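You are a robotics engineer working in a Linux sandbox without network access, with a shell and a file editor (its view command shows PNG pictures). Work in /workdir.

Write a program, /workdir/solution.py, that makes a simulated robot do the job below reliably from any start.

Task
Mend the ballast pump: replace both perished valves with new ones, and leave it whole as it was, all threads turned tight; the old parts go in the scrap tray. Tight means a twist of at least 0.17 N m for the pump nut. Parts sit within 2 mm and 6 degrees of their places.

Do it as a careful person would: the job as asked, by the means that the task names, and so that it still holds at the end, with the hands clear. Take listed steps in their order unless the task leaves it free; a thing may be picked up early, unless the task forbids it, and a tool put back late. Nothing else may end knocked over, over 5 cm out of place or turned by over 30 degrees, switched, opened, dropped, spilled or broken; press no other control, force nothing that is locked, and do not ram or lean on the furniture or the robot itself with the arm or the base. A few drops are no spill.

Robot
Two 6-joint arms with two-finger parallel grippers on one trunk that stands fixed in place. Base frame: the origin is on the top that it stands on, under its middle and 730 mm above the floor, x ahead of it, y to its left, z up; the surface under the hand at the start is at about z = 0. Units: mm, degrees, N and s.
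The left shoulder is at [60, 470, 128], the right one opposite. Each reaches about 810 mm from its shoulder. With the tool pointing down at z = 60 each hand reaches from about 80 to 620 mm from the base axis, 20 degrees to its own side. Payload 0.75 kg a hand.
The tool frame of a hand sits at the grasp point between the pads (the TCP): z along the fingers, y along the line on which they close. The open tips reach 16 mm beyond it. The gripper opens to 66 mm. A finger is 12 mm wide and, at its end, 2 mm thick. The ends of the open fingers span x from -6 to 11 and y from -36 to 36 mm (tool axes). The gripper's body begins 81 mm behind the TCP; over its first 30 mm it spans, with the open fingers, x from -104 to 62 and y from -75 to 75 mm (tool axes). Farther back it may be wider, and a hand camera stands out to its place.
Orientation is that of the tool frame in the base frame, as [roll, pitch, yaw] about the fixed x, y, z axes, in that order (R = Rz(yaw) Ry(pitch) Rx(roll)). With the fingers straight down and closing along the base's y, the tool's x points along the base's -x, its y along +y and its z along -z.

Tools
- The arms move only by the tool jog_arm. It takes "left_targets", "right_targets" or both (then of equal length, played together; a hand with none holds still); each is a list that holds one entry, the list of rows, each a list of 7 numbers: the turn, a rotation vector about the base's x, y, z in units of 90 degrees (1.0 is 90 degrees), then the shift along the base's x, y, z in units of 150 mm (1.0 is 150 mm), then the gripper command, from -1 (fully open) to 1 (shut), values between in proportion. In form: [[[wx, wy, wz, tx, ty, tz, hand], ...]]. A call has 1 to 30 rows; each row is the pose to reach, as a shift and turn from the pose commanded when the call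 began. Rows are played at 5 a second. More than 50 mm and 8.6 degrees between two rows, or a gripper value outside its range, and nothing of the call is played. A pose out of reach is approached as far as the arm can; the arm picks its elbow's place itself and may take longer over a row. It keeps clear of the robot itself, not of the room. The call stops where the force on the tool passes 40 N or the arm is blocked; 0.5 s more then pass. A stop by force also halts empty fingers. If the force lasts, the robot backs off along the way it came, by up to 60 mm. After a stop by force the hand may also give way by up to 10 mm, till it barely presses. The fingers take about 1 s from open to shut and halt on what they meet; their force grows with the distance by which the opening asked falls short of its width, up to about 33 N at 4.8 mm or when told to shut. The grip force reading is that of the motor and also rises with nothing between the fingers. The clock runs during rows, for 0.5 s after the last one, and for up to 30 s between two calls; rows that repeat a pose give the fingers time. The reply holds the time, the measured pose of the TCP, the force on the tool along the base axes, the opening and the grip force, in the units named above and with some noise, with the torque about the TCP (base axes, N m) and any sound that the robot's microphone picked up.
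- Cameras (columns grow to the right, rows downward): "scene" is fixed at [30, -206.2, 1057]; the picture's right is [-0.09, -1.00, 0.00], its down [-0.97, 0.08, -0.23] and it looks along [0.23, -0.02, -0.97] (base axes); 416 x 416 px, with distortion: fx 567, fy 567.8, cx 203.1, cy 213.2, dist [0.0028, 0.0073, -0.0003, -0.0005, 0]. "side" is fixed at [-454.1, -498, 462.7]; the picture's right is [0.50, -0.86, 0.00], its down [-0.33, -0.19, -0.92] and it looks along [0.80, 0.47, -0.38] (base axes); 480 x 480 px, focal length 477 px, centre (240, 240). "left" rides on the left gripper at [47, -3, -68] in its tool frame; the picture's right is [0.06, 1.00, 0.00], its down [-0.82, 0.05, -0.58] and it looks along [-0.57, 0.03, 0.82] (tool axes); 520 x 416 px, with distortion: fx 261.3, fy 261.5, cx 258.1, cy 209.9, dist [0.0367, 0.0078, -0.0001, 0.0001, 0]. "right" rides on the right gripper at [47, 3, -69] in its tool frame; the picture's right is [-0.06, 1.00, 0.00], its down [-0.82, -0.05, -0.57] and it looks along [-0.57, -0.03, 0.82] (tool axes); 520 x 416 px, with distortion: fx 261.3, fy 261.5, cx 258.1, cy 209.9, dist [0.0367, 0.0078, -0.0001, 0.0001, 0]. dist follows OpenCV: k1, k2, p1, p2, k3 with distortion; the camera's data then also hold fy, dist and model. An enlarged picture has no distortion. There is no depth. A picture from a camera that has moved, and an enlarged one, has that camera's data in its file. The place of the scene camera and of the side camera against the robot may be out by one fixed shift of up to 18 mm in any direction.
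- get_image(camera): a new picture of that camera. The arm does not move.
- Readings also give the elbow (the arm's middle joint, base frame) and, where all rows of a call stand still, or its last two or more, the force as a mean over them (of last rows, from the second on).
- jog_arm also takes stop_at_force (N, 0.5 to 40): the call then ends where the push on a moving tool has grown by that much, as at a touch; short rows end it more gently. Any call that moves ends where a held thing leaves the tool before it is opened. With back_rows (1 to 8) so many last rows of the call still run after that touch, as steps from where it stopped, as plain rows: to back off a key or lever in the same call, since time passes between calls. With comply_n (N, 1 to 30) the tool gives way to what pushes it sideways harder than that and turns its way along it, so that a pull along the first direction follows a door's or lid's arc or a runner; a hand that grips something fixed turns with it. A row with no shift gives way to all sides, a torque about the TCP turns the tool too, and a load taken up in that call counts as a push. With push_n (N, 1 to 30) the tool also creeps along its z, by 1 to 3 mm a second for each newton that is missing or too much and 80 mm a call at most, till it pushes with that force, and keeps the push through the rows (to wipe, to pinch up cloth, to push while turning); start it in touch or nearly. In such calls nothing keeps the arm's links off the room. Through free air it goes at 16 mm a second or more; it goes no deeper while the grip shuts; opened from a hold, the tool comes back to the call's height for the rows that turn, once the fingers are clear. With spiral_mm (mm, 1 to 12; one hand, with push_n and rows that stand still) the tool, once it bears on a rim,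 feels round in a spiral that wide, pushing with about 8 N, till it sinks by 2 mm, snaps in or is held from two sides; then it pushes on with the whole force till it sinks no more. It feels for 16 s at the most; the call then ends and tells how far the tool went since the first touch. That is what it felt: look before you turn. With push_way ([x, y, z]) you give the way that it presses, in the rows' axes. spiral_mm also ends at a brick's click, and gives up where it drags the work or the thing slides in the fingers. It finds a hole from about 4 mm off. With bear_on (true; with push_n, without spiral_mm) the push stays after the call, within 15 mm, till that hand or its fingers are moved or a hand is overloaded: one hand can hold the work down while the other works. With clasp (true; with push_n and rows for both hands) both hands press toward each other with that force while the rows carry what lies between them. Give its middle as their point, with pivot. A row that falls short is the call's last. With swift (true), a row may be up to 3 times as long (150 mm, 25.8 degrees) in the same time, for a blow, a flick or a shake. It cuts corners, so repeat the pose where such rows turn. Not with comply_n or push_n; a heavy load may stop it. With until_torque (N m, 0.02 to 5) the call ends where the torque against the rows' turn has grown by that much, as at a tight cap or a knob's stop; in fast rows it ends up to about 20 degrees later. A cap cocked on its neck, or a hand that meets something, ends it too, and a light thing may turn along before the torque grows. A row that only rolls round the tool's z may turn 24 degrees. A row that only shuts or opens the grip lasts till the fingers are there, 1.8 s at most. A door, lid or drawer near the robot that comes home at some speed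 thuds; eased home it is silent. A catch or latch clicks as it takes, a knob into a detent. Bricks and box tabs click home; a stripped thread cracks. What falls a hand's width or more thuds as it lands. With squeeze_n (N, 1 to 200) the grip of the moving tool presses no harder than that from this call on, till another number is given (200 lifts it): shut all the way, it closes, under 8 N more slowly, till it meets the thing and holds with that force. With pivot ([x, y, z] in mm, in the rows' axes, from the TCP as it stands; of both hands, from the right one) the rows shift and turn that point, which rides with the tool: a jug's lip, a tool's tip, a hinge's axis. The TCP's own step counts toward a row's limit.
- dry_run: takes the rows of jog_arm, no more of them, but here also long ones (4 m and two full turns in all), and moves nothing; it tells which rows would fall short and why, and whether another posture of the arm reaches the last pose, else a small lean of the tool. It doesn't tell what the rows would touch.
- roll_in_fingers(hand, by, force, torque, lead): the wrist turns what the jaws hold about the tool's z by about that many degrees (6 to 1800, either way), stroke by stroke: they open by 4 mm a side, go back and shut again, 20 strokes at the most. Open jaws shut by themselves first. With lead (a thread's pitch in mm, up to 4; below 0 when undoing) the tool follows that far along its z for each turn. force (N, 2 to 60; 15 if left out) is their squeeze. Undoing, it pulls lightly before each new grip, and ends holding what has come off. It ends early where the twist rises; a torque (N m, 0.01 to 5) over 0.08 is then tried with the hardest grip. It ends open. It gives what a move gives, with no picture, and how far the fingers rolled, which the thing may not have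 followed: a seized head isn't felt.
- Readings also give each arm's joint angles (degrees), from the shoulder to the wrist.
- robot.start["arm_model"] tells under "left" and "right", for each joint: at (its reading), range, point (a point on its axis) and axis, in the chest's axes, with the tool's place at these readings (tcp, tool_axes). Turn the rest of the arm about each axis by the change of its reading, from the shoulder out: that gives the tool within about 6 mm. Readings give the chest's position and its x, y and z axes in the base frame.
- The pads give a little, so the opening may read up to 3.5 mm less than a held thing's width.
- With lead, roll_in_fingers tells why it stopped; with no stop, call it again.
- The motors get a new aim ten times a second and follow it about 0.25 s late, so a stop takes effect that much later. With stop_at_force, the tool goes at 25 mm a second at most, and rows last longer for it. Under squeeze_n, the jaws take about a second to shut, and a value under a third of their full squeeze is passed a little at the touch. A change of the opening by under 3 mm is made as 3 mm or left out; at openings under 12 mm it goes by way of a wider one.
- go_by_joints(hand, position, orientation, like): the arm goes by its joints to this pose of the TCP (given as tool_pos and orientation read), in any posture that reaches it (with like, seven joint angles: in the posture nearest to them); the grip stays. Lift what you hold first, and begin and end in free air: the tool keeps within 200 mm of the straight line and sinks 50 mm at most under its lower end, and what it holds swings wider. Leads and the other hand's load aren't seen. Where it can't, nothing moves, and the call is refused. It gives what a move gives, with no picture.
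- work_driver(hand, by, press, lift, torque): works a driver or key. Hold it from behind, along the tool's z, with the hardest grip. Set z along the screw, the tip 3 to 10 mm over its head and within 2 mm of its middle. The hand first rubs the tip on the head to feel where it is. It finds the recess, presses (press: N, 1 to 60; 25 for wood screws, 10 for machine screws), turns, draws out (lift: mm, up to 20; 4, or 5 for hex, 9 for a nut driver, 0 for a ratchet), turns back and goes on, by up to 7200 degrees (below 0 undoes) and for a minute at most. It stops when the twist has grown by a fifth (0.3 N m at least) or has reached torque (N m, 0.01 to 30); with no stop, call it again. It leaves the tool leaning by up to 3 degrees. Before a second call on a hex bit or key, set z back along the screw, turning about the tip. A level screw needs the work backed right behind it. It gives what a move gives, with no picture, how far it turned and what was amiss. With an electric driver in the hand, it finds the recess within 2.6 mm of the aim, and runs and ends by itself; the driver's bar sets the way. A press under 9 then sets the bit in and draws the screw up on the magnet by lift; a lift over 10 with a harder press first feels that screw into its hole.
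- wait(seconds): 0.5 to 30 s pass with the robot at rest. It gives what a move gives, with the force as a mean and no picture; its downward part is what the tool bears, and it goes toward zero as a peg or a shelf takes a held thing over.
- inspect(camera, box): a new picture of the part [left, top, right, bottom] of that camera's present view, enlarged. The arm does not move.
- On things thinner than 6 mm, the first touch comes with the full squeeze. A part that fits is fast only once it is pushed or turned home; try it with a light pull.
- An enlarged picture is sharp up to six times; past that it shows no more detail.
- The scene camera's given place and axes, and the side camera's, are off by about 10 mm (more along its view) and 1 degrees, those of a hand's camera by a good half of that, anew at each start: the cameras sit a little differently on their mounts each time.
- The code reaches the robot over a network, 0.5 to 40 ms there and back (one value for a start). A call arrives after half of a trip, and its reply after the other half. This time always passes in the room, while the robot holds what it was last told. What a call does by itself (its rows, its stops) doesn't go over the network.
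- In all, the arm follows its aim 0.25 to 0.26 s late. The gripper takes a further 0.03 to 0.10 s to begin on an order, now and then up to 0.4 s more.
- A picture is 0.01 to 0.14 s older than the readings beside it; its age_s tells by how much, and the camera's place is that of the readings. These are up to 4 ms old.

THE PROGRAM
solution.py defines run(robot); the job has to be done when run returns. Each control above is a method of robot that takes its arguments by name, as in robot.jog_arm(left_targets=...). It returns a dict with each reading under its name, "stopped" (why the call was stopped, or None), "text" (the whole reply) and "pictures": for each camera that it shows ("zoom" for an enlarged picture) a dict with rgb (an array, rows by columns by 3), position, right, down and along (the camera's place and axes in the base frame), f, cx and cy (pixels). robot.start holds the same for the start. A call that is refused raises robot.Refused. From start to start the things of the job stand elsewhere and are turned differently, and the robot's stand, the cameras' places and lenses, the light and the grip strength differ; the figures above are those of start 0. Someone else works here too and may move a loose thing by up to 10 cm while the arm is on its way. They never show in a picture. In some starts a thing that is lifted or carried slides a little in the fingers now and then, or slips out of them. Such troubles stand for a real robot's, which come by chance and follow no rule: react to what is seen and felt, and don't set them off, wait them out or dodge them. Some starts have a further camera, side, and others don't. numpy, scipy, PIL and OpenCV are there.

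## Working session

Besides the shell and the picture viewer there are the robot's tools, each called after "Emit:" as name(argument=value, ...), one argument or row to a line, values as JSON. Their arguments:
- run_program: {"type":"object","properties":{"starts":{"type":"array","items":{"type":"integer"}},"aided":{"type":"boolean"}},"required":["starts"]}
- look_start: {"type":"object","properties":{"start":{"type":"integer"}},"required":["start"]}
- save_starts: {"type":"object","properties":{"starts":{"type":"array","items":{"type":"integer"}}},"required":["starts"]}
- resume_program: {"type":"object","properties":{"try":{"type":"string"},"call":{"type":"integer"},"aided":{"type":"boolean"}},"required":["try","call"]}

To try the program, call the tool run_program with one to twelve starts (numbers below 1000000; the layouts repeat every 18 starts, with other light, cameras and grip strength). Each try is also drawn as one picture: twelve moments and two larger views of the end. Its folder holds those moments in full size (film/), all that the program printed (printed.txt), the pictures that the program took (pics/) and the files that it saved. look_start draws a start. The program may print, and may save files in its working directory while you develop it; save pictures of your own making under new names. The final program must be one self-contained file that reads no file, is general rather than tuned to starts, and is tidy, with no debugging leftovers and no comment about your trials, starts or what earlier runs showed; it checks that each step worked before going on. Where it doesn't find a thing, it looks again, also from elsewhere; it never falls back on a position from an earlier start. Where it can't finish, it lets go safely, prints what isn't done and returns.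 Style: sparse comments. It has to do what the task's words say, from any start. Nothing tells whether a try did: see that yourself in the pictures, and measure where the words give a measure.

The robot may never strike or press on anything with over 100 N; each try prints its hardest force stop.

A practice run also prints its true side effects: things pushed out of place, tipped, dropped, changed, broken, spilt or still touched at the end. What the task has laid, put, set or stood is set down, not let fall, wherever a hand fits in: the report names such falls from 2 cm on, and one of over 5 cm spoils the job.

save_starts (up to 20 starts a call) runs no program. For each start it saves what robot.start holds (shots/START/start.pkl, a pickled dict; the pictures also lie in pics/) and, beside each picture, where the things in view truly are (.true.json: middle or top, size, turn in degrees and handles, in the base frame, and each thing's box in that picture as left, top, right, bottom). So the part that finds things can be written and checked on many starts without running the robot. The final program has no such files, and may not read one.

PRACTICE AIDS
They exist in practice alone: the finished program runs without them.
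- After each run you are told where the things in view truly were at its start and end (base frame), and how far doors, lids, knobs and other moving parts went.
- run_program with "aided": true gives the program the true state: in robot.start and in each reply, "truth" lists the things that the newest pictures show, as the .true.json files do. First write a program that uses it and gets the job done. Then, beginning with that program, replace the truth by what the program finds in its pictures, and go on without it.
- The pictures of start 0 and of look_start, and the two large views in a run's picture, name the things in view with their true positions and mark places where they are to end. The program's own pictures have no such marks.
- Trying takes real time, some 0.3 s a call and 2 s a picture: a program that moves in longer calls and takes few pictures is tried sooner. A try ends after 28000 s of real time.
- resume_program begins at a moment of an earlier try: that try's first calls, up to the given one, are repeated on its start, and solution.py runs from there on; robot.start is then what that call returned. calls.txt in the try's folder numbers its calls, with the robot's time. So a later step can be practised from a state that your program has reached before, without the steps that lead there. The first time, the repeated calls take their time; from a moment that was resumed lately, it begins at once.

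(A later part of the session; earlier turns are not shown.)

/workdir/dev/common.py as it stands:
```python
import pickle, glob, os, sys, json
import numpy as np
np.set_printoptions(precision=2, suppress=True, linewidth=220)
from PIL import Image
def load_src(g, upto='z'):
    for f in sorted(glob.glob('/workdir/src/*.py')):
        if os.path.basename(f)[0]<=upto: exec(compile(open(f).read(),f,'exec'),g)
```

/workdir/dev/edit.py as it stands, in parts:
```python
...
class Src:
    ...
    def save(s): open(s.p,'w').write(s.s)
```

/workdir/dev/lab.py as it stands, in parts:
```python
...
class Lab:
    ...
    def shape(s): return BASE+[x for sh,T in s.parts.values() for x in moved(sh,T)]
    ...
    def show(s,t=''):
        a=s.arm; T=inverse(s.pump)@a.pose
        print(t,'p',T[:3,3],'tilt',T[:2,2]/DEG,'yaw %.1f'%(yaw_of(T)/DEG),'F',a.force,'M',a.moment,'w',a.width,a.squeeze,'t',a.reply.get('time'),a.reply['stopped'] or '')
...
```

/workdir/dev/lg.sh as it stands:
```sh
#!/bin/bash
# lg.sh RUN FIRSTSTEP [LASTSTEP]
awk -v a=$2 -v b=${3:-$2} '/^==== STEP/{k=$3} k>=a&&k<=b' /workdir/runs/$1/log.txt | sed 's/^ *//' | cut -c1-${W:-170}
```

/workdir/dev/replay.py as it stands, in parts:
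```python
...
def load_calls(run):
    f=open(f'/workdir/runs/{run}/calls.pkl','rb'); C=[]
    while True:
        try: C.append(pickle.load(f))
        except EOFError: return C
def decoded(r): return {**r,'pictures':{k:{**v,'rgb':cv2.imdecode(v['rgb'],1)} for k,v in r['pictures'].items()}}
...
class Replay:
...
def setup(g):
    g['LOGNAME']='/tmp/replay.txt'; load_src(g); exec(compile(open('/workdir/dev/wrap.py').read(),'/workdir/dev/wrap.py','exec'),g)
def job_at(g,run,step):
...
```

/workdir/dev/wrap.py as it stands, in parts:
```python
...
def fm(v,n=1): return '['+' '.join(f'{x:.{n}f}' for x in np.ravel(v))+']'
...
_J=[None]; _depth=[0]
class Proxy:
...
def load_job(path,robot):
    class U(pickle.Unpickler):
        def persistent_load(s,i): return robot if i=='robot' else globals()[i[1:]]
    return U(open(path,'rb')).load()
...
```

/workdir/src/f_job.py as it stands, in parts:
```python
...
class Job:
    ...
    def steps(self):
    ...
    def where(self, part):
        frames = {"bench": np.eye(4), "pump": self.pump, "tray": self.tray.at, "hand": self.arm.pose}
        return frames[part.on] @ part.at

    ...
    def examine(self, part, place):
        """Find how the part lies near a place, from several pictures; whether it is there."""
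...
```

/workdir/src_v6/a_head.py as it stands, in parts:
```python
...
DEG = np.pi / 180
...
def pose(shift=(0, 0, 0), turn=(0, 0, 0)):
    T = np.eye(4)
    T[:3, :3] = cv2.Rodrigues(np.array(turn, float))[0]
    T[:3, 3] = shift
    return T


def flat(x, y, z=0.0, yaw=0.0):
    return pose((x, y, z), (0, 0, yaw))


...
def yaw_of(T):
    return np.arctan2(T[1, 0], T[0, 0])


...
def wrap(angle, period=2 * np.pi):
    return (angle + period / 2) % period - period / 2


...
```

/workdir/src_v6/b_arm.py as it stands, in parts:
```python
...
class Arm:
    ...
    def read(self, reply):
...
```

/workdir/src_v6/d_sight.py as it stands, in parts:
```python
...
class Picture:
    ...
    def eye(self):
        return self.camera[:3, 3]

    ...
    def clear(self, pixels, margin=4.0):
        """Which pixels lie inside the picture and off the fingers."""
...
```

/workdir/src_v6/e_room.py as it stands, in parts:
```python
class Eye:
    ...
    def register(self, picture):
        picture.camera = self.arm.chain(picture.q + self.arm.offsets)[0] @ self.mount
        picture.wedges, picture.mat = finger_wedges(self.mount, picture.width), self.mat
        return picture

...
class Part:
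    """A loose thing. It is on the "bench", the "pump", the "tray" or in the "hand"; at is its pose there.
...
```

```bash
cd /workdir && python3 dev/stats.py 031 | grep -v "heard: thud\|injected\|the thing left" | cut -c1-210 | uniq | head -150
```

```text
031_start126 END ok | tries 8:1 9:2 10:0 10:1 11:1 12:1 13:1 14:1 0.32/38 0.33/11 | bills 7 Fz 17.6
      [1] SLID DROPPED nut #102 at [409 -100 36] [([270.0, -55.0, 96.0], -90.0, 0), ([387.0, -111.0, 7.0], 148.0, 0)]
      [1] EXAM #117 nut near [409 -100 0] -> ('upright', 'bench', '[390.3 -103.7 6.7] t[0.0 0.0] y-128.9') [([270.0, -55.0, 96.0], -90.0, 0), ([387.0, -111.0, 7.0], 148.0, 0)] cpu 13
      [1] SLID DROPPED nut #138 at [403 -102 41] [([270.0, -55.0, 96.0], -90.0, 0), ([389.0, -104.0, 7.0], -171.0, 0)]
      [1] EXAM #152 nut near [403 -102 0] -> ('upright', 'bench', '[391.8 -96.8 6.7] t[0.0 0.0] y-69.7') [([270.0, -55.0, 96.0], -90.0, 0), ([389.0, -104.0, 7.0], -171.0, 0)] cpu 13
      [3] SLID clamp bar #298 [2.4 0.1 0.2 0.0 -2.1 0.1] [1.8 0.1 0.3]
      [4] SLID DROPPED pump head #343 at [167 -171 5] [([156.0, -179.0, 11.0], -64.0, 0)]
      [4] the pump head does not come down
      [10] SLID DROPPED valve plate #610 at [330 -166 77] [([345.0, -204.0, 7.0], -142.0, 0)]
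      [10] EXAM #620 valve plate near [330 -166 0] -> ('upright', 'bench', '[348.9 -197.0 7.0] t[0.0 0.0] y-51.4') [([345.0, -204.0, 7.0], -142.0, 0)] cpu 17
031_start127 END step 12 Trouble: the fingers missed the clamp bar | tries 8:1 9:1 10:1 11:1 12:0 12:0 12:0 12:0 12:0 12:0 12:0 12:1 | bills 4 Fz 18.0
      [4] SLID DROPPED pump head #264 at [212 -94 88] [([211.0, -100.0, 70.0], -90.0, 0)]
      [4] EXAM #274 pump head near [212 -94 0] -> ('upright', 'pump', '[213.3 -96.6 68.9] t[-0.3 -0.1] y0.7') [([211.0, -100.0, 70.0], -90.0, 0)] cpu 25
      [12] SLID DROPPED clamp bar #636 at [256 -58 96] [([256.0, 37.0, 5.0], -94.0, 0)]
      [12] EXAM #646 clamp bar near [256 -58 0] -> None [([256.0, 37.0, 5.0], -94.0, 0)] cpu 11
      [12] EXAM #671 clamp bar near [246 40 0] -> ('upright', 'bench', '[247.7 40.6 1.9] t[-31.1 2.7] y-3.0') [([256.0, 37.0, 5.0], -94.0, 0)] cpu 18
      [12] the hand finds no room at the clamp bar
      [12] EXAM #683 clamp bar near [250 40 -2] -> ('upright', 'bench', '[247.9 40.3 3.3] t[-29.4 1.2] y-4.1') [([256.0, 37.0, 5.0], -94.0, 0)] cpu 15
      [12] the hand finds no room at the clamp bar
      [12] EXAM #695 clamp bar near [250 40 -1] -> ('upright', 'bench', '[247.8 40.3 2.3] t[-28.7 1.3] y-3.9') [([256.0, 37.0, 5.0], -94.0, 0)] cpu 16
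      [12] the hand finds no room at the clamp bar
      [12] EXAM #707 clamp bar near [250 40 -2] -> ('upright', 'bench', '[247.8 40.3 2.6] t[-29.0 1.6] y-3.6') [([256.0, 37.0, 5.0], -94.0, 0)] cpu 20
      [12] the hand finds no room at the clamp bar
      [12] EXAM #720 clamp bar near [250 40 -1] -> ('upright', 'bench', '[247.9 40.3 2.6] t[-29.0 1.8] y-3.6') [([256.0, 37.0, 5.0], -94.0, 0)] cpu 20
      [12] the hand finds no room at the clamp bar
      [12] EXAM #732 clamp bar near [250 40 -1] -> ('upright', 'bench', '[247.8 40.4 2.3] t[-29.2 1.8] y-3.4') [([256.0, 37.0, 5.0], -94.0, 0)] cpu 19
      [12] the hand finds no room at the clamp bar
      [12] EXAM #744 clamp bar near [250 40 -2] -> ('upright', 'bench', '[247.3 40.4 3.0] t[-18.3 0.5] y-3.6') [([256.0, 37.0, 5.0], -94.0, 0)] cpu 16
      [12] the fingers missed the clamp bar
031_start128 END ok | tries 8:2 9:0 9:1 10:0 10:1 11:0 11:1 12:1 13:1 14:2 0.32/5 0.33/6 | bills 7 Fz 18.2
      [3] SLID DROPPED clamp bar #214 at [309 -96 109] [([321.0, -100.0, 86.0], -90.0, 0)]
      [3] EXAM #225 clamp bar near [309 -96 0] -> ('upright', 'pump', '[309.0 -96.4 84.8] t[-0.2 -0.0] y0.1') [([321.0, -100.0, 86.0], -90.0, 0)] cpu 9
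      [8] moved new valve upright bench [351.6 21.4 0.0] t[0.0 0.0] y-7.4 Fal
      [9] SLID DROPPED new valve #476 at [304 -18 90] [([321.0, 15.0, 8.0], -20.0, 90), ([320.0, -117.0, 50.0], -90.0, 0)]
      [9] EXAM #490 new valve near [304 -18 0] -> ('on its side', 'bench', '[307.9 15.8 7.9] t[0.0 0.0] y-19.5') [([321.0, 15.0, 8.0], -20.0, 90), ([320.0, -117.0, 50.0], -90.0, 0)] cpu 11
      [9] SLID new valve #512 [-2.4 -0.1 4.1 0.0 7.5 -0.1] [0.3 -0.1 2.6]
      [9] EXAM #558 new valve near [277 -340 0] -> ('upright', 'bench', '[281.0 -334.9 7.8] t[0.0 0.0] y-118.8') [([291.0, -340.0, 12.0], 163.0, 0), ([320.0, -117.0, 50.0], -90.0, 0)] cpu 11
      [10] SLID DROPPED valve plate #632 at [258 -121 90] [([252.0, -128.0, 18.0], -103.0, 12)]
      [10] EXAM #642 valve plate near [258 -121 0] -> ('upright', 'bench', '[240.3 -124.4 16.3] t[1.2 10.6] y-13.1') [([252.0, -128.0, 18.0], -103.0, 12)] cpu 21
      [11] SLID DROPPED pump head #736 at [310 -96 127] [([233.0, -127.0, 11.0], -82.0, 180)]
      [11] EXAM #746 pump head near [310 -96 0] -> None [([233.0, -127.0, 11.0], -82.0, 180)] cpu 10
      [11] EXAM #770 pump head near [216 -126 0] -> ('upright', 'bench', '[212.1 -124.2 11.0] t[0.0 0.0] y-172.0') [([233.0, -127.0, 11.0], -82.0, 180)] cpu 14
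      [14] #996 l; the commanded pose is now the measured one
      [14] the nut does not turn
      [14] EXAM #1011 nut near [309 -51 95] -> ('upright', 'pump', '[309.2 -51.3 97.2] t[0.1 -0.1] y0.2') [([320.0, -55.0, 100.0], 74.0, 0), ([320.0, -145.0, 97.0], 2.0, 0)] cpu 10
031_start129 END step 14 Trouble: the nut does not come down | tries 8:2 9:2 10:1 11:1 12:1 13:1 14:1 | bills 5 Fz 19.2
      [1] SLID DROPPED nut #107 at [227 -171 107] [([220.0, -55.0, 96.0], -90.0, 0), ([233.0, -195.0, 7.0], -172.0, 0)]
      [1] EXAM #121 nut near [227 -171 0] -> ('upright', 'bench', '[225.6 -190.4 6.7] t[0.0 0.0] y-98.9') [([220.0, -55.0, 96.0], -90.0, 0), ([233.0, -195.0, 7.0], -172.0, 0)] cpu 13
      [2] SLID DROPPED nut #244 at [184 -24 104] [([148.0, -3.0, 12.0], 79.0, 90), ([257.0, -235.0, 7.0], 47.0, 0)]
      [2] EXAM #260 nut near [184 -24 0] -> ('on its side', 'bench', '[136.0 0.1 12.6] t[4.3 -10.2] y-101.1') [([148.0, -3.0, 12.0], 79.0, 90), ([257.0, -235.0, 7.0], 47.0, 0)] cpu 15
      [2] #319 ); the commanded pose is now the measured one
      [2] EXAM #335 nut near [121 -185 0] -> ('upright', 'bench', '[114.6 -179.4 6.7] t[0.0 0.0] y33.3') [([123.0, -182.0, 7.0], 131.0, 180), ([257.0, -235.0, 7.0], 47.0, 0)] cpu 13
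      [5] SLID DROPPED valve plate #426 at [212 -95 104] [([220.0, -100.0, 52.0], -90.0, 0)]
      [5] EXAM #436 valve plate near [212 -95 0] -> ('upright', 'pump', '[212.4 -96.2 50.9] t[-0.2 -0.1] y0.5') [([220.0, -100.0, 52.0], -90.0, 0)] cpu 20
      [6] SLID DROPPED perished valve #490 at [238 -186 57] [([220.0, -83.0, 50.0], -91.0, 0), ([240.0, -177.0, 12.0], -89.0, 0)]
      [6] EXAM #504 perished valve near [238 -186 0] -> ('upright', 'bench', '[232.2 -171.5 7.8] t[0.0 0.0] y0.4') [([220.0, -83.0, 50.0], -91.0, 0), ([240.0, -177.0, 12.0], -89.0, 0)] cpu 14
      [14] SLID nut #976 [-0.9 0.0 4.3 -0.0 0.9 -0.0] [-0.6 0.0 4.3]
      [14] the nut does not sit right
      [14] EXAM #1000 nut near [211 -51 96] -> ('upright', 'pump', '[210.9 -50.8 95.8] t[-0.5 -0.0] y0.4') [([220.0, -55.0, 97.0], 95.0, 180), ([220.0, -145.0, 96.0], 123.0, 0)] cpu 13
      [14] the nut does not come down
      [14] EXAM #1437 nut near [211 -51 89] -> ('upright', 'pump', '[211.2 -51.3 95.4] t[-0.5 -0.2] y0.5') [([220.0, -54.0, 97.0], 97.0, 180), ([220.0, -145.0, 96.0], 123.0, 0)] cpu 9
      [14] the nut does not come down
      [14] EXAM #1877 nut near [211 -51 89] -> ('upright', 'pump', '[210.9 -51.1 95.7] t[-0.5 -0.1] y0.5') [([220.0, -54.0, 97.0], 126.0, 180), ([220.0, -145.0, 96.0], 123.0, 0)] cpu 10
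      [14] the nut does not come down
      [14] EXAM #2331 nut near [211 -51 89] -> ('upright', 'pump', '[210.9 -51.3 95.3] t[-0.5 -0.2] y0.5') [([220.0, -55.0, 97.0], 129.0, 180), ([220.0, -145.0, 96.0], 123.0, 0)] cpu 7
      [14] the nut does not come down
      [14] EXAM #2845 nut near [211 -51 89] -> ('upright', 'pump', '[210.9 -51.3 95.5] t[-0.5 -0.2] y0.5') [([220.0, -55.0, 97.0], 150.0, 180), ([220.0, -145.0, 96.0], 123.0, 0)] cpu 10
      [14] the nut does not come down
      [14] EXAM #3371 nut near [211 -52 89] -> ('upright', 'pump', '[211.2 -51.8 95.6] t[-0.5 -0.3] y0.6') [([220.0, -55.0, 97.0], 175.0, 180), ([220.0, -145.0, 96.0], 123.0, 0)] cpu 9
      [14] the nut does not come down
      [14] EXAM #3939 nut near [211 -51 89] -> ('upright', 'pump', '[211.0 -51.5 95.5] t[-0.5 -0.2] y0.5') [([220.0, -54.0, 97.0], 124.0, 180), ([220.0, -145.0, 96.0], 123.0, 0)] cpu 11
      [14] the nut does not come down
031_start130 END ok | tries 8:1 9:1 10:1 11:1 12:1 13:1 14:1 0.32/32 0.32/12 | bills 7 Fz 18.9
      [1] SLID DROPPED nut #104 at [183 -136 116] [([220.0, -55.0, 96.0], -90.0, 0), ([178.0, -152.0, 8.0], -126.0, 21)]
      [1] EXAM #119 nut near [183 -136 0] -> ('upright', 'bench', '[167.3 -144.4 12.0] t[-17.1 6.4] y-35.6') [([220.0, -55.0, 96.0], -90.0, 0), ([178.0, -152.0, 8.0], -126.0, 21)] cpu 12
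      [2] SLID DROPPED nut #245 at [336 -88 11] [([344.0, -99.0, 7.0], 122.0, 0), ([56.0, -139.0, 7.0], -140.0, 0)]
      [2] the nut does not come down
      [2] EXAM #260 nut near [336 -88 0] -> ('upright', 'bench', '[333.2 -87.1 6.7] t[0.0 0.0] y-142.5') [([344.0, -99.0, 7.0], 122.0, 0), ([56.0, -139.0, 7.0], -140.0, 0)] cpu 13
      [2] SLID DROPPED nut #288 at [335 -89 10] [([346.0, -102.0, 7.0], 126.0, 0), ([56.0, -139.0, 7.0], -140.0, 0)]
      [2] the nut does not come down
      [2] EXAM #303 nut near [335 -89 0] -> ('upright', 'bench', '[335.4 -89.6 6.7] t[0.0 0.0] y-135.1') [([346.0, -102.0, 7.0], 126.0, 0), ([56.0, -139.0, 7.0], -140.0, 0)] cpu 13
      [3] SLID DROPPED clamp bar #351 at [211 -91 109] [([220.0, -100.0, 86.0], -90.0, 0)]
      [3] EXAM #361 clamp bar near [211 -91 0] -> ('upright', 'pump', '[209.5 -91.6 84.8] t[-0.1 -0.0] y1.5') [([220.0, -100.0, 86.0], -90.0, 0)] cpu 8
031_start131 END ok | tries 8:1 9:0 9:1 10:1 11:1 12:1 13:1 14:1 0.36/30 0.33/10 | bills 6 Fz 16.8
      [4] SLID DROPPED pump head #263 at [110 -173 18] [([101.0, -170.0, 11.0], -91.0, 0)]
      [4] the pump head does not come down
      [4] EXAM #273 pump head near [110 -173 0] -> ('upright', 'bench', '[110.6 -171.1 11.0] t[0.0 0.0] y-1.0') [([101.0, -170.0, 11.0], -91.0, 0)] cpu 20
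      [5] SLID DROPPED valve plate #328 at [222 -100 76] [([220.0, -100.0, 52.0], -90.0, 0)]
      [5] EXAM #338 valve plate near [222 -100 0] -> ('upright', 'pump', '[221.7 -100.6 51.0] t[-0.2 -0.1] y0.1') [([220.0, -100.0, 52.0], -90.0, 0)] cpu 23
      [6] SLID DROPPED perished valve #394 at [243 -198 62] [([220.0, -83.0, 50.0], -91.0, 0), ([261.0, -219.0, 8.0], -150.0, 90)]
      [6] EXAM #408 perished valve near [243 -198 0] -> ('on its side', 'bench', '[263.1 -222.7 6.7] t[-18.8 -17.8] y28.2') [([220.0, -83.0, 50.0], -91.0, 0), ([261.0, -219.0, 8.0], -150.0, 90)] cpu 14
      [6] #421 l; the commanded pose is now the measured one
      [6] the fingers missed the perished valve
      [6] EXAM #436 perished valve near [266 -222 -0] -> ('on its side', 'bench', '[266.2 -219.5 6.7] t[-8.1 2.5] y30.5') [([220.0, -83.0, 50.0], -91.0, 0), ([264.0, -217.0, 8.0], -150.0, 90)] cpu 12
      [9] SLID DROPPED new valve #595 at [202 -182 83] [([220.0, -117.0, 50.0], 91.0, 0), ([196.0, -204.0, 12.0], 17.0, 0)]
      [9] EXAM #610 new valve near [202 -182 0] -> ('upright', 'bench', '[196.9 -205.0 7.8] t[0.0 0.0] y5.3') [([220.0, -117.0, 50.0], 91.0, 0), ([196.0, -204.0, 12.0], 17.0, 0)] cpu 10
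031_start132 END ok | tries 8:0 8:1 9:1 10:1 11:1 12:1 13:1 14:2 0.33/18 0.33/12 | bills 5 Fz 16.5
      [2] SLID DROPPED nut #234 at [280 -58 113] [([270.0, -55.0, 102.0], -104.0, 0), ([338.0, 26.0, 7.0], 106.0, 0)]
      [2] EXAM #250 nut near [280 -58 0] -> ('upright', 'pump', '[279.4 -58.9 104.5] t[-0.1 0.1] y-0.7') [([270.0, -55.0, 102.0], -104.0, 0), ([338.0, 26.0, 7.0], 106.0, 0)] cpu 13
      [3] SLID DROPPED clamp bar #325 at [279 -103 101] [([270.0, -100.0, 86.0], -90.0, 0)]
      [3] EXAM #336 clamp bar near [279 -103 0] -> ('upright', 'pump', '[279.2 -104.1 84.7] t[-0.2 -0.1] y-0.6') [([270.0, -100.0, 86.0], -90.0, 0)] cpu 7
      [5] SLID DROPPED valve plate #433 at [279 -104 90] [([270.0, -100.0, 52.0], -91.0, 0)]
      [5] EXAM #444 valve plate near [279 -104 0] -> ('upright', 'pump', '[279.0 -104.4 51.0] t[-0.3 -0.2] y-0.6') [([270.0, -100.0, 52.0], -91.0, 0)] cpu 20
      [8] SLID DROPPED new valve #561 at [234 -136 70] [([234.0, 8.0, 12.0], -130.0, 0), ([200.0, -143.0, 12.0], -43.0, 0)]
      [8] EXAM #575 new valve near [234 -136 0] -> ('upright', 'bench', '[207.8 -146.4 7.8] t[0.0 0.0] y9.3') [([234.0, 8.0, 12.0], -130.0, 0), ([200.0, -143.0, 12.0], -43.0, 0)] cpu 13
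      [13] EXAM #873 nut near [260 13 0] -> ('upright', 'bench', '[261.2 9.8 6.7] t[0.0 0.0] y-155.8') [([388.0, 3.0, 7.0], 33.0, 0), ([251.0, 14.0, 7.0], 106.0, 0)] cpu 13
      [13] moved nut upright bench [261.2 9.8 0.0] t[0.0 -0.0] y-155.8 False c
031_start134 END step 3 Trouble: the hand finds no room at the clamp bar | tries  | bills 0 Fz 13.9
      [1] SLID DROPPED nut #103 at [226 -178 108] [([220.0, -55.0, 96.0], -90.0, 0), ([237.0, -249.0, 7.0], 148.0, 0)]
      [1] EXAM #117 nut near [226 -178 0] -> ('upright', 'bench', '[226.0 -244.2 6.7] t[0.0 0.0] y-119.5') [([220.0, -55.0, 96.0], -90.0, 0), ([237.0, -249.0, 7.0], 148.0, 0)] cpu 13
      [3] SLID DROPPED clamp bar #258 at [83 -209 43] [([125.0, -185.0, 5.0], -134.0, 0)]
      [3] EXAM #268 clamp bar near [83 -209 0] -> ('upright', 'bench', '[112.2 -182.0 6.1] t[-30.6 26.8] y-44.7') [([125.0, -185.0, 5.0], -134.0, 0)] cpu 16
      [3] the hand finds no room at the clamp bar
      [3] EXAM #279 clamp bar near [115 -184 3] -> ('upright', 'bench', '[112.0 -182.1 -0.1] t[-21.6 17.5] y-43.7') [([125.0, -185.0, 5.0], -134.0, 0)] cpu 20
      [3] the hand finds no room at the clamp bar
      [3] EXAM #291 clamp bar near [114 -183 -4] -> ('upright', 'bench', '[113.8 -180.7 -0.7] t[-21.1 17.2] y-43.9') [([125.0, -185.0, 5.0], -134.0, 0)] cpu 17
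      [3] the hand finds no room at the clamp bar
      [3] EXAM #302 clamp bar near [115 -182 -5] -> ('upright', 'bench', '[112.0 -181.7 0.6] t[-21.1 17.9] y-43.8') [([125.0, -185.0, 5.0], -134.0, 0)] cpu 18
      [3] the hand finds no room at the clamp bar
      [3] EXAM #313 clamp bar near [114 -183 -3] -> ('upright', 'bench', '[111.8 -181.8 0.3] t[-21.7 18.8] y-43.7') [([125.0, -185.0, 5.0], -134.0, 0)] cpu 16
      [3] the hand finds no room at the clamp bar
      [3] EXAM #324 clamp bar near [114 -183 -4] -> ('upright', 'bench', '[110.4 -179.7 -2.7] t[-28.9 23.8] y-45.8') [([125.0, -185.0, 5.0], -134.0, 0)] cpu 15
      [3] the hand finds no room at the clamp bar
      [3] EXAM #335 clamp bar near [113 -182 -6] -> ('upright', 'bench', '[110.6 -180.2 -1.4] t[-29.4 24.8] y-45.4') [([125.0, -185.0, 5.0], -134.0, 0)] cpu 17
      [3] the hand finds no room at the clamp bar
031_start136 END ok | tries 8:1 9:3 10:1 11:1 12:1 13:1 14:1 0.35/15 0.33/19 | bills 5 Fz 18.0
      [2] SLID nut #189 [-0.3 -0.1 4.7 -0.0 -0.2 -0.0] [-0.3 -0.1 4.7]
      [2] SLID DROPPED nut #195 at [312 -341 19] [([306.0, -335.0, 7.0], 102.0, 0), ([225.0, -299.0, 7.0], 113.0, 0)]
      [2] the nut does not come down
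      [2] EXAM #210 nut near [312 -341 0] -> ('upright', 'bench', '[309.4 -338.4 6.7] t[0.0 0.0] y-153.5') [([306.0, -335.0, 7.0], 102.0, 0), ([225.0, -299.0, 7.0], 113.0, 0)] cpu 13
      [2] moved nut upright bench [376.8 -397.9 0.0] t[0.0 0.0] y-153.5 False
      [2] SLID nut #234 [-2.1 -0.3 3.8 0.1 -1.0 0.0] [-2.5 -0.3 3.8]
      [3] SLID DROPPED clamp bar #266 at [326 -104 109] [([320.0, -100.0, 86.0], -90.0, 0)]
      [3] EXAM #277 clamp bar near [326 -104 0] -> ('upright', 'pump', '[325.7 -104.3 84.5] t[0.0 -0.0] y-0.4') [([320.0, -100.0, 86.0], -90.0, 0)] cpu 10
      [6] SLID DROPPED perished valve #392 at [312 -238 66] [([320.0, -83.0, 50.0], -90.0, 0), ([321.0, -264.0, 12.0], 143.0, 90)]
      [6] EXAM #406 perished valve near [312 -238 0] -> ('on its side', 'tray', '[326.9 -265.2 10.0] t[5.3 5.1] y142.1') [([320.0, -83.0, 50.0], -90.0, 0), ([321.0, -264.0, 12.0], 143.0, 90)] cpu 12
      [7] SLID DROPPED perished valve #424 at [324 -102 61] [([320.0, -79.0, 51.0], -158.0, 55), ([321.0, -264.0, 12.0], 143.0, 90)]
      [7] EXAM #438 perished valve near [324 -102 0] -> ('on its side', 'bench', '[325.5 -85.8 47.3] t[26.5 -28.8] y23.1') [([320.0, -79.0, 51.0], -158.0, 55), ([321.0, -264.0, 12.0], 143.0, 90)] cpu 17
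      [7] SLID perished valve #457 [-4.7 0.0 6.4 -0.0 17.4 0.1] [1.9 0.1 2.7]
      [12] SLID clamp bar #685 [-3.3 -0.3 -0.8 -0.0 3.1 -0.2] [-2.3 -0.3 -1.0]
031_start138 END step 3 Trouble: the fingers missed the clamp bar | tries  | bills 0 Fz 16.5
      [2] SLID DROPPED nut #182 at [264 -14 43] [([267.0, -6.0, 7.0], -121.0, 180), ([136.0, -185.0, 7.0], 116.0, 0)]
      [2] EXAM #196 nut near [264 -14 0] -> ('upright', 'bench', '[261.5 -3.9 6.7] t[0.0 0.0] y-96.5') [([267.0, -6.0, 7.0], -121.0, 180), ([136.0, -185.0, 7.0], 116.0, 0)] cpu 12
      [2] SLID nut #223 [-0.8 -0.0 4.2 0.0 -3.8 0.0] [-2.1 -0.0 4.1]
      [3] SLID DROPPED clamp bar #261 at [281 -74 118] [([310.0, -102.0, 91.0], -90.0, 90)]
      [3] EXAM #271 clamp bar near [281 -74 0] -> ('upright', 'bench', '[308.1 -98.5 93.2] t[-0.8 0.5] y0.3') [([310.0, -102.0, 91.0], -90.0, 90)] cpu 10
      [3] the fingers missed the clamp bar
      [3] EXAM #299 clamp bar near [305 -98 87] -> ('upright', 'bench', '[301.3 -99.4 82.6] t[-9.1 -0.9] y-0.7') [([310.0, -102.0, 91.0], -90.0, 90)] cpu 14
      [3] the fingers missed the clamp bar
      [3] EXAM #326 clamp bar near [303 -105 82] -> ('upright', 'pump', '[315.4 -96.8 84.2] t[-0.2 -0.1] y0.2') [([307.0, -102.0, 91.0], -89.0, 90)] cpu 13
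```

```bash
cd /workdir && python3 dev/stats.py 031_start138 031_start14 | grep -v "heard: thud\|injected\|the thing left" | cut -c1-200 | uniq | tail -n +9; dev/lg.sh 031_start129 14 | sed -n '/> check_hold/,/TROUBLE/p' | head -32
```

```text
      [3] the fingers missed the clamp bar
      [3] EXAM #326 clamp bar near [303 -105 82] -> ('upright', 'pump', '[315.4 -96.8 84.2] t[-0.2 -0.1] y0.2') [([307.0, -102.0, 91.0], -89.0, 90)] cpu 13
      [3] the fingers missed the clamp bar
      [3] EXAM #351 clamp bar near [315 -98 80] -> ('upright', 'bench', '[306.5 -99.1 86.0] t[-13.1 -0.8] y-0.5') [([313.0, -98.0, 91.0], -90.0, 90)] cpu 7
      [3] the fingers missed the clamp bar
      [3] EXAM #376 clamp bar near [302 -105 82] -> ('upright', 'bench', '[323.7 -98.0 84.5] t[6.3 -0.7] y0.3') [([306.0, -98.0, 91.0], -90.0, 90)] cpu 15
      [3] EXAM #412 clamp bar near [275 102 0] -> None [([306.0, -98.0, 91.0], -90.0, 90)] cpu 18
      [3] EXAM #422 clamp bar near [244 117 0] -> None [([306.0, -98.0, 91.0], -90.0, 90)] cpu 17
      [3] EXAM #431 clamp bar near [315 -98 80] -> ('upright', 'bench', '[323.4 -98.4 89.6] t[-0.7 -0.9] y0.5') [([306.0, -98.0, 91.0], -90.0, 90)] cpu 10
      [3] moved clamp bar upright bench [323.4 -98.3 85.1] t[-0.7 -0.9] y0.5 
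      [3] EXAM #462 clamp bar near [274 99 0] -> None [([306.0, -98.0, 91.0], -90.0, 90)] cpu 18
      [3] EXAM #471 clamp bar near [244 117 0] -> None [([306.0, -98.0, 91.0], -90.0, 90)] cpu 15
      [3] EXAM #480 clamp bar near [315 -98 80] -> ('upright', 'bench', '[309.0 -95.3 95.0] t[-4.7 -0.9] y0.9') [([306.0, -98.0, 91.0], -90.0, 90)] cpu 7
      [3] moved clamp bar upright bench [309.3 -95.2 90.5] t[-4.7 -0.9] y0.9 
      [3] the fingers missed the clamp bar
      [3] EXAM #502 clamp bar near [308 -93 87] -> ('upright', 'bench', '[309.4 -95.9 90.1] t[-17.0 0.3] y1.1') [([313.0, -98.0, 91.0], -90.0, 90)] cpu 6
      [3] the fingers missed the clamp bar
      [3] EXAM #529 clamp bar near [302 -94 83] -> ('upright', 'pump', '[315.0 -97.7 84.7] t[-0.2 -0.1] y0.3') [([308.0, -97.0, 91.0], -90.0, 90)] cpu 9
      [3] the fingers missed the clamp bar
031_start140 END ok | tries 8:0 8:1 9:0 9:2 10:1 11:1 12:1 13:1 14:0 14:1 0.34/13 0.32/17 | bills 4 Fz 16.3
      [3] SLID DROPPED clamp bar #208 at [234 -105 100] [([220.0, -100.0, 86.0], -90.0, 0)]
      [3] EXAM #219 clamp bar near [234 -105 0] -> ('upright', 'pump', '[232.8 -105.6 84.7] t[-0.2 -0.1] y-1.2') [([220.0, -100.0, 86.0], -90.0, 0)] cpu 9
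      [5] SLID DROPPED valve plate #307 at [298 -62 59] [([265.0, 0.0, 13.0], -67.0, 6)]
      [5] EXAM #317 valve plate near [298 -62 0] -> ('upright', 'bench', '[279.1 -6.1 11.3] t[1.3 5.7] y21.7') [([265.0, 0.0, 13.0], -67.0, 6)] cpu 19
      [8] SLID DROPPED new valve #423 at [276 -192 38] [([150.0, -49.0, 12.0], -178.0, 0), ([324.0, -228.0, 12.0], 154.0, 0)]
      [8] EXAM #437 new valve near [276 -192 0] -> None [([150.0, -49.0, 12.0], -178.0, 0), ([324.0, -228.0, 12.0], 154.0, 0)] cpu 3
      [8] EXAM #465 new valve near [334 -237 0] -> ('upright', 'bench', '[333.4 -236.0 7.8] t[0.0 0.0] y-39.7') [([150.0, -49.0, 12.0], -178.0, 0), ([324.0, -228.0, 12.0], 154.0, 0)] cpu 10
      [9] SLID DROPPED new valve #535 at [187 -65 63] [([156.0, -52.0, 12.0], 177.0, 0), ([220.0, -117.0, 50.0], 91.0, 0)]
      [9] EXAM #549 new valve near [187 -65 0] -> ('upright', 'bench', '[169.2 -56.1 7.8] t[0.0 0.0] y-31.6') [([156.0, -52.0, 12.0], 177.0, 0), ([220.0, -117.0, 50.0], 91.0, 0)] cpu 12
      [10] SLID valve plate #617 [-1.5 -0.0 -3.4 -0.1 -0.2 0.1] [-1.5 0.0 -3.4]
      [14] #833 l; the commanded pose is now the measured one
      [14] the arm was stopped: stopped in row 4 (right hand): the held thing left the tool; the commanded pose is now the measured one
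      [14] EXAM #847 nut near [72 -254 0] -> ('upright', 'bench', '[68.3 -252.7 6.7] t[0.0 0.0] y-165.3') [([59.0, -250.0, 7.0], 87.0, 0), ([220.0, -145.0, 96.0], 137.0, 0)] cpu 11
031_start142 END ok | tries 8:2 9:2 10:1 11:1 12:2 13:1 14:1 0.33/15 0.33/26 | bills 5 Fz 16.8
      [2] SLID DROPPED nut #214 at [309 -62 70] [([271.0, -88.0, 7.0], 158.0, 0), ([407.0, -261.0, 7.0], 116.0, 0)]
      [2] EXAM #229 nut near [309 -62 0] -> ('upright', 'bench', '[289.0 -93.2 8.8] t[0.3 -5.0] y-66.9') [([271.0, -88.0, 7.0], 158.0, 0), ([407.0, -261.0, 7.0], 116.0, 0)] cpu 13
      [2] SLID nut #252 [-2.7 -0.1 3.7 0.0 2.4 -0.0] [-1.9 -0.1 3.6]
      [3] SLID DROPPED clamp bar #291 at [338 -157 112] [([320.0, -150.0, 86.0], -91.0, 0)]
      [3] EXAM #301 clamp bar near [338 -157 0] -> ('upright', 'pump', '[336.8 -155.7 84.7] t[-0.1 -0.1] y-1.2') [([320.0, -150.0, 86.0], -91.0, 0)] cpu 8
      [4] SLID DROPPED pump head #361 at [339 -156 106] [([312.0, -150.0, 70.0], -90.0, 0)]
      [4] EXAM #372 pump head near [339 -156 0] -> ('upright', 'pump', '[337.1 -156.0 68.8] t[-0.1 -0.1] y-1.3') [([312.0, -150.0, 70.0], -90.0, 0)] cpu 23
      [7] SLID DROPPED perished valve #506 at [370 -350 41] [([288.0, -274.0, 8.0], -1.0, 90), ([386.0, -355.0, 16.0], -119.0, 0)]
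      [7] EXAM #521 perished valve near [370 -350 0] -> None [([288.0, -274.0, 8.0], -1.0, 90), ([386.0, -355.0, 16.0], -119.0, 0)] cpu 8
      [7] EXAM #549 perished valve near [301 -282 -0] -> ('on its side', 'bench', '[301.4 -281.4 8.7] t[27.9 1.1] y-2.5') [([288.0, -274.0, 8.0], -1.0, 90), ([386.0, -355.0, 16.0], -119.0, 0)] cpu 12
      [7] SLID perished valve #572 [-1.5 1.7 1.9 -0.2 2.4 0.2] [-0.5 1.8 1.6]
> check_hold nut
fit #976 brass share 0.94 n 29 d [-0.7 0.0 4.3 -0.0 0.9 -0.0] at [211.5 -51.1 116.7] t[-0.2 -0.7] y-119.8
= check_hold nut upright hand [-2.2 0.0 22.6] t[-0.9 -0.0] y-120.0 True cpu 0.1 [([220.0, -54.0, 120.0], 97.0, 180), ([220.0, -145.0, 96.0], 123.0, 0)]
SLID nut #976 [-0.9 0.0 4.3 -0.0 0.9 -0.0] [-0.6 0.0 4.3]
#977 1590.0s [-1.9 43.0 125.5] t[0.1 0.6] y-120.0 j6 4.2/4.4 F [3.2 9.3 0.8] T 0.01 w 23.2 33.3  
#978 1591.2s [-1.3 42.9 127.0] t[0.5 0.8] y-120.0 j6 4.4/4.7 F [3.2 9.4 1.3] T -0.00 w 23.2 33.2  
> lower
#979 1592.3s [-1.1 43.7 125.9] t[0.6 1.1] y-120.0 j6 4.5/4.7 F [0.6 1.2 2.9] T 0.04 w 23.2 33.0  
#980 1593.6s [-1.3 43.0 123.2] t[0.6 1.0] y-120.1 j6 4.5/4.5 F [-0.3 1.0 3.1] T 0.02 w 23.2 32.5  
#981 1595.0s [-1.2 43.8 121.4] t[0.6 1.1] y-120.1 j6 4.5/4.5 F [0.2 0.9 2.9] T -0.01 w 23.2 33.5  
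#982 1596.3s [-1.1 43.1 118.4] t[0.6 1.1] y-120.1 j6 4.5/4.5 F [0.5 1.4 2.8] T 0.00 w 23.2 32.6  
#983 1597.5s [-0.8 43.1 116.6] t[0.6 1.1] y-120.1 j6 4.5/4.5 F [0.3 0.9 2.8] T -0.02 w 23.2 33.0  
> let_go nut
#984 1598.6s [-0.9 43.2 116.4] t[0.7 1.1] y-120.1 j6 4.6/4.7 F [1.2 3.8 0.3] T -0.02 w 35.0 0.0  
#985 1600.8s [-1.3 42.8 146.5] t[0.5 1.2] y-120.0 j6 4.3/4.7 F [-0.9 -1.1 -4.5] T 0.01 w 35.0 0.0  
= let_go nut upright pump [0.0 45.0 97.0] t[0.0 0.0] y0.0  cpu 0.0 [([220.0, -55.0, 97.0], 95.0, 180), ([220.0, -145.0, 96.0], 123.0, 0)]
> see_pump
fit #986 wood share 0.68 n 151 d [0.1 0.1 -0.9 0.0 -0.5 0.0] at [212.0 -95.7 -0.9] t[-0.5 -0.0] y0.4
> seated nut
fit #986 brass share 0.97 n 33 d [0.5 0.0 -9.8 -0.5 0.2 -0.0] at [211.5 -50.7 86.3] t[-0.3 0.4] y0.4
= seated nut upright pump [0.0 45.0 97.0] t[0.0 0.0] y0.0 False cpu 0.0 
TROUBLE in mount the nut does not sit right
```

```bash
cd /workdir && grep -n "get_image\|inspect" runs/031_start127/calls.txt | sed -n '1,3p'; python3 - <<'E'
import sys; sys.path.insert(0,'/workdir/dev')
from replay import *
ims=[]
for run,end in (('031_start127',671),('031_start134',268),('031_start138',271),('031_start128',770)):
    C=load_calls(run); ks=[k for k in range(end-12,end+1) if C[k][0]=='get_image' and C[k][1]['camera']=='right'][-4:]
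    print(run,ks); ims.append(np.hstack([decoded(C[k][2])['pictures']['right']['rgb'][:260,60:460] for k in ks]))
Image.fromarray(np.vstack(ims)).save('/tmp/show.png')
E
```

```text
2:2 0.8 s get_image
4:4 3.2 s get_image
6:6 4.9 s get_image
031_start127 [664, 667, 669, 671]
031_start134 [262, 264, 266, 268]
031_start138 [265, 267, 269, 271]
031_start128 [764, 766, 768, 770]
```

View /tmp/show.png

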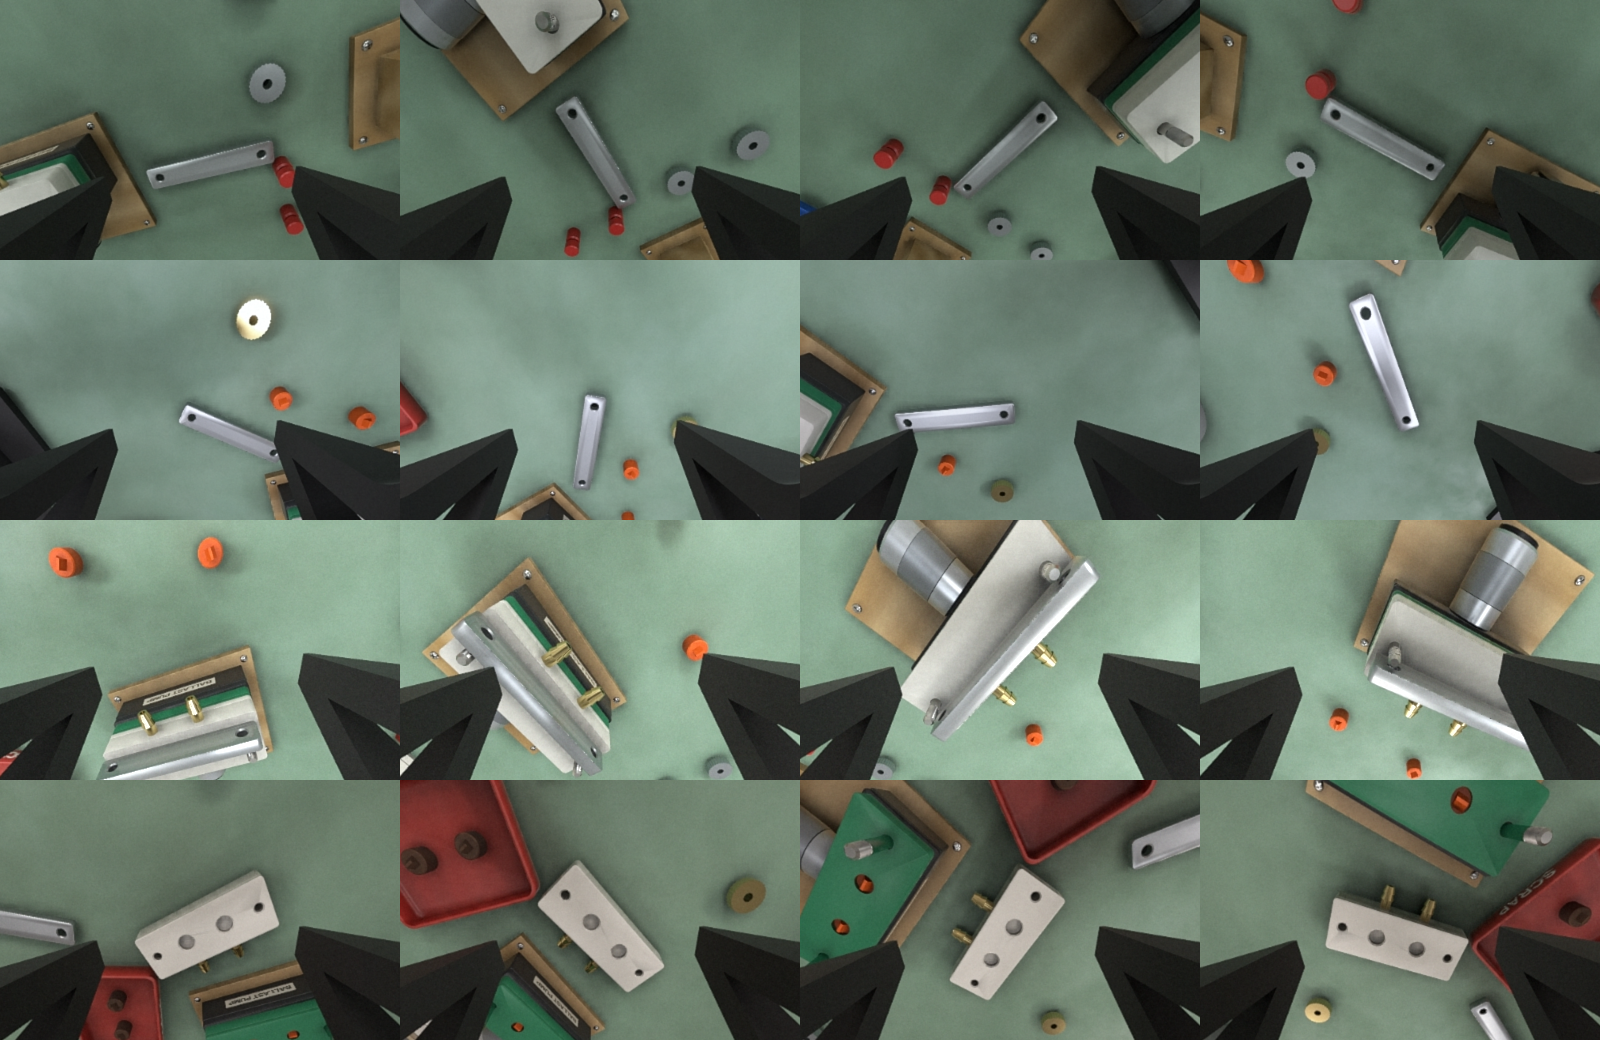

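```bash
cd /workdir && cat >> dev/wrap.py <<'E'
_pg=Proxy.__getattr__
def _cap(s,name):
    if s.n>globals().get('CAP',1500) and not getattr(s,'capped',0) if 'capped' in s.__dict__ else s.n>globals().get('CAP',1500):
        s.__dict__['capped']=1; raise RuntimeError('call cap')
    return _pg(s,name)
Proxy.__getattr__=_cap
E
python3 - <<'E'
p='/workdir/dev/wrap.py'; s=open(p).read()
s=s.replace("    if s.n>globals().get('CAP',1500) and not getattr(s,'capped',0) if 'capped' in s.__dict__ else s.n>globals().get('CAP',1500):\n","    if s.f is not None and s.n>globals().get('CAP',1500) and 'capped' not in s.__dict__:\n")
open(p,'w').write(s)
E
cat > dev/exb.py <<'E'
"""python3 dev/exb.py make RUNPREFIX... | run [name filter] [shard/n]: benchmark of examine on logged pictures"""
import sys,re,glob,ast; sys.path.insert(0,'/workdir/dev')
from replay import *
g=globals(); setup(g)
def cases(prefixes):
    for d in sorted(sum([glob.glob(f'/workdir/runs/{a}*') for a in prefixes],[])):
        run=d.split('/')[-1]; step=0; seen=[]
        for l in open(d+'/log.txt'):
            if l.startswith('==== STEP'): step=int(l.split()[2])
            m=re.match(r'EXAM #(\d+) (.*) near \[(.*?)\] -> .*?(\[\(.*\)\]|\[\]) cpu',l)
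            if m:
                key=(m.group(2),m.group(4))
                if seen.count(key)>=2: continue
                seen.append(key)
                yield run,step,int(m.group(1)),m.group(2),np.array(m.group(3).split(),float),ast.literal_eval(m.group(4))
_C={}
def state(run,step,n,name):
    if run not in _C: _C.clear(); _C[run]=Replay(run)
    R=_C[run]; P=Proxy(R); job,_=load_job(f'/workdir/runs/{run}/step{step}.pkl',P); _J[0]=job; job.attempt=1; C=R.C
    for p in job.parts: p.stances=Part(p.name,p.form,p.seat).stances
    part=next((p for p in list(job.steps())[step][2] if p.name==name),None) or next(p for p in job.parts if p.name==name)
    kind='inspect' if part.form[0].round else 'get_image'
    ks=[k for k in range(n-16,n+1) if C[k][0]==kind and C[k][1]['camera']=='right'][-4:]; pics=[]
    for k in ks:
        j=k
        while C[j][0] not in('jog_arm','go_by_joints'): j-=1
        job.arm.read(C[j][2]); p=Picture(list(decoded(C[k][2])['pictures'].values())[0]); p.q,p.width=job.arm.q,job.arm.width; pics.append(job.eye.register(p))
    true=[t for t in C[0][2]['truth'] if t['name']=='valve plate'][0]['centre']
    return job,part,pics,np.r_[job.pump[:2,3]-true[:2],0]
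if __name__=='__main__':
    pre=sys.argv[1].split(','); flt=sys.argv[2].split(','); k0,kn=map(int,(sys.argv[3] if len(sys.argv)>3 else '0/1').split('/'))
    L=[c for c in cases(pre) if any(f in c[3] or f==str(c[2]) for f in flt)]
    for run,step,n,name,near,truth in L[k0*len(L)//kn:(k0+1)*len(L)//kn]:
        job,part,pics,off=state(run,step,n,name); job.look_round=lambda *a: pics; t=time.process_time()
        part.on,part.at='bench',flat(*near)
        ok=job.examine(part,flat(*near)); T=job.where(part)@pose(part.shape[0].at[:3,3])
        c,yaw,tilt=min(truth,key=lambda t:np.linalg.norm(t[0]+off-T[:3,3])) if truth else (np.zeros(3),0,0)
        print(run[-8:],n,name[-5:],'true z',c[2],'tilt',tilt,'|',(f'{part.stance} {part.on} err {fm(T[:3,3]-off-c,0)} tilt {fm(T[:2,2]/DEG,0)} dyaw {wrap(yaw_of(T)/DEG-yaw-90,360):.0f}' if ok else 'NONE d%.0f'%np.hypot(*(c+off-near)[:2])),'cpu %.0f'%(time.process_time()-t),flush=True)
E
(python3 dev/exb.py 031 bar,head,plate 0/2 > /tmp/b0.txt 2>&1 & python3 dev/exb.py 031 bar,head,plate 1/2 > /tmp/b1.txt 2>&1; wait); cat /tmp/b0.txt /tmp/b1.txt
```

```text
start126 620 plate true z 7.0 tilt 0 | upright bench err [1 1 -0] tilt [0 0] dyaw 1 cpu 13
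start127 274  head true z 70.0 tilt 0 | upright pump err [9 -0 -1] tilt [-0 -0] dyaw 1 cpu 16
start127 646 p bar true z 5.0 tilt 0 | NONE d99 cpu 7
start127 671 p bar true z 5.0 tilt 0 | upright bench err [-2 -0 -4] tilt [-29 3] dyaw 2 cpu 14
start128 225 p bar true z 86.0 tilt 0 | upright pump err [-1 0 -1] tilt [-0 0] dyaw 0 cpu 7
start128 642 plate true z 18.0 tilt 12 | upright bench err [-1 -0 -1] tilt [2 11] dyaw -0 cpu 15
start128 746  head true z 11.0 tilt 180 | NONE d92 cpu 9
start128 770  head true z 11.0 tilt 180 | upright bench err [-10 -1 -0] tilt [0 0] dyaw -180 cpu 13
start129 436 plate true z 52.0 tilt 0 | upright pump err [-0 -0 -1] tilt [-0 -0] dyaw 0 cpu 16
start130 361 p bar true z 86.0 tilt 0 | upright pump err [-0 -0 -1] tilt [-0 -0] dyaw 1 cpu 5
start131 273  head true z 11.0 tilt 0 | upright bench err [8 -0 0] tilt [0 0] dyaw -0 cpu 14
start131 338 plate true z 52.0 tilt 0 | upright pump err [-0 -0 -1] tilt [-0 -0] dyaw 0 cpu 18
start132 336 p bar true z 86.0 tilt 0 | upright pump err [-0 -0 -1] tilt [-0 -0] dyaw -0 cpu 4
start132 444 plate true z 52.0 tilt 0 | upright pump err [-0 -0 -1] tilt [-0 -0] dyaw 0 cpu 18
start134 268 p bar true z 5.0 tilt 0 | on edge bench err [1 -2 6] tilt [26 -28] dyaw 5 cpu 12
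start134 279 p bar true z 5.0 tilt 0 | upright bench err [0 -2 -5] tilt [-22 17] dyaw 0 cpu 12
start136 277 p bar true z 86.0 tilt 0 | upright pump err [-0 -0 2] tilt [-0 -0] dyaw -1 cpu 6
start138 271 p bar true z 91.0 tilt 90 | upright pump err [10 2 -6] tilt [-0 0] dyaw 0 cpu 7
start138 299 p bar true z 91.0 tilt 90 | upright bench err [16 3 -2] tilt [16 -1] dyaw 1 cpu 6
start138 326 p bar true z 91.0 tilt 90 | upright pump err [13 2 -6] tilt [-0 0] dyaw -1 cpu 8
start138 351 p bar true z 91.0 tilt 90 | upright bench err [-1 -3 -5] tilt [-15 -1] dyaw -0 cpu 5
start138 376 p bar true z 91.0 tilt 90 | on edge bench err [0 5 -0] tilt [-6 -1] dyaw 0 cpu 10
start138 412 p bar true z 91.0 tilt 90 | NONE d199 cpu 13
start138 502 p bar true z 91.0 tilt 90 | upright pump err [7 -2 -1] tilt [-0 0] dyaw 0 cpu 5
start138 529 p bar true z 91.0 tilt 90 | upright pump err [12 -3 -6] tilt [-0 0] dyaw 0 cpu 6
start140 219 p bar true z 86.0 tilt 0 | upright pump err [-0 0 -0] tilt [-0 0] dyaw -1 cpu 6
start140 317 plate true z 13.0 tilt 6 | upright bench err [1 -0 -2] tilt [1 6] dyaw -1 cpu 13
start142 301 p bar true z 86.0 tilt 0 | upright pump err [-0 0 -1] tilt [-0 0] dyaw -0 cpu 5
start142 372  head true z 70.0 tilt 0 | upright pump err [8 -0 -1] tilt [-0 -0] dyaw -1 cpu 18
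```

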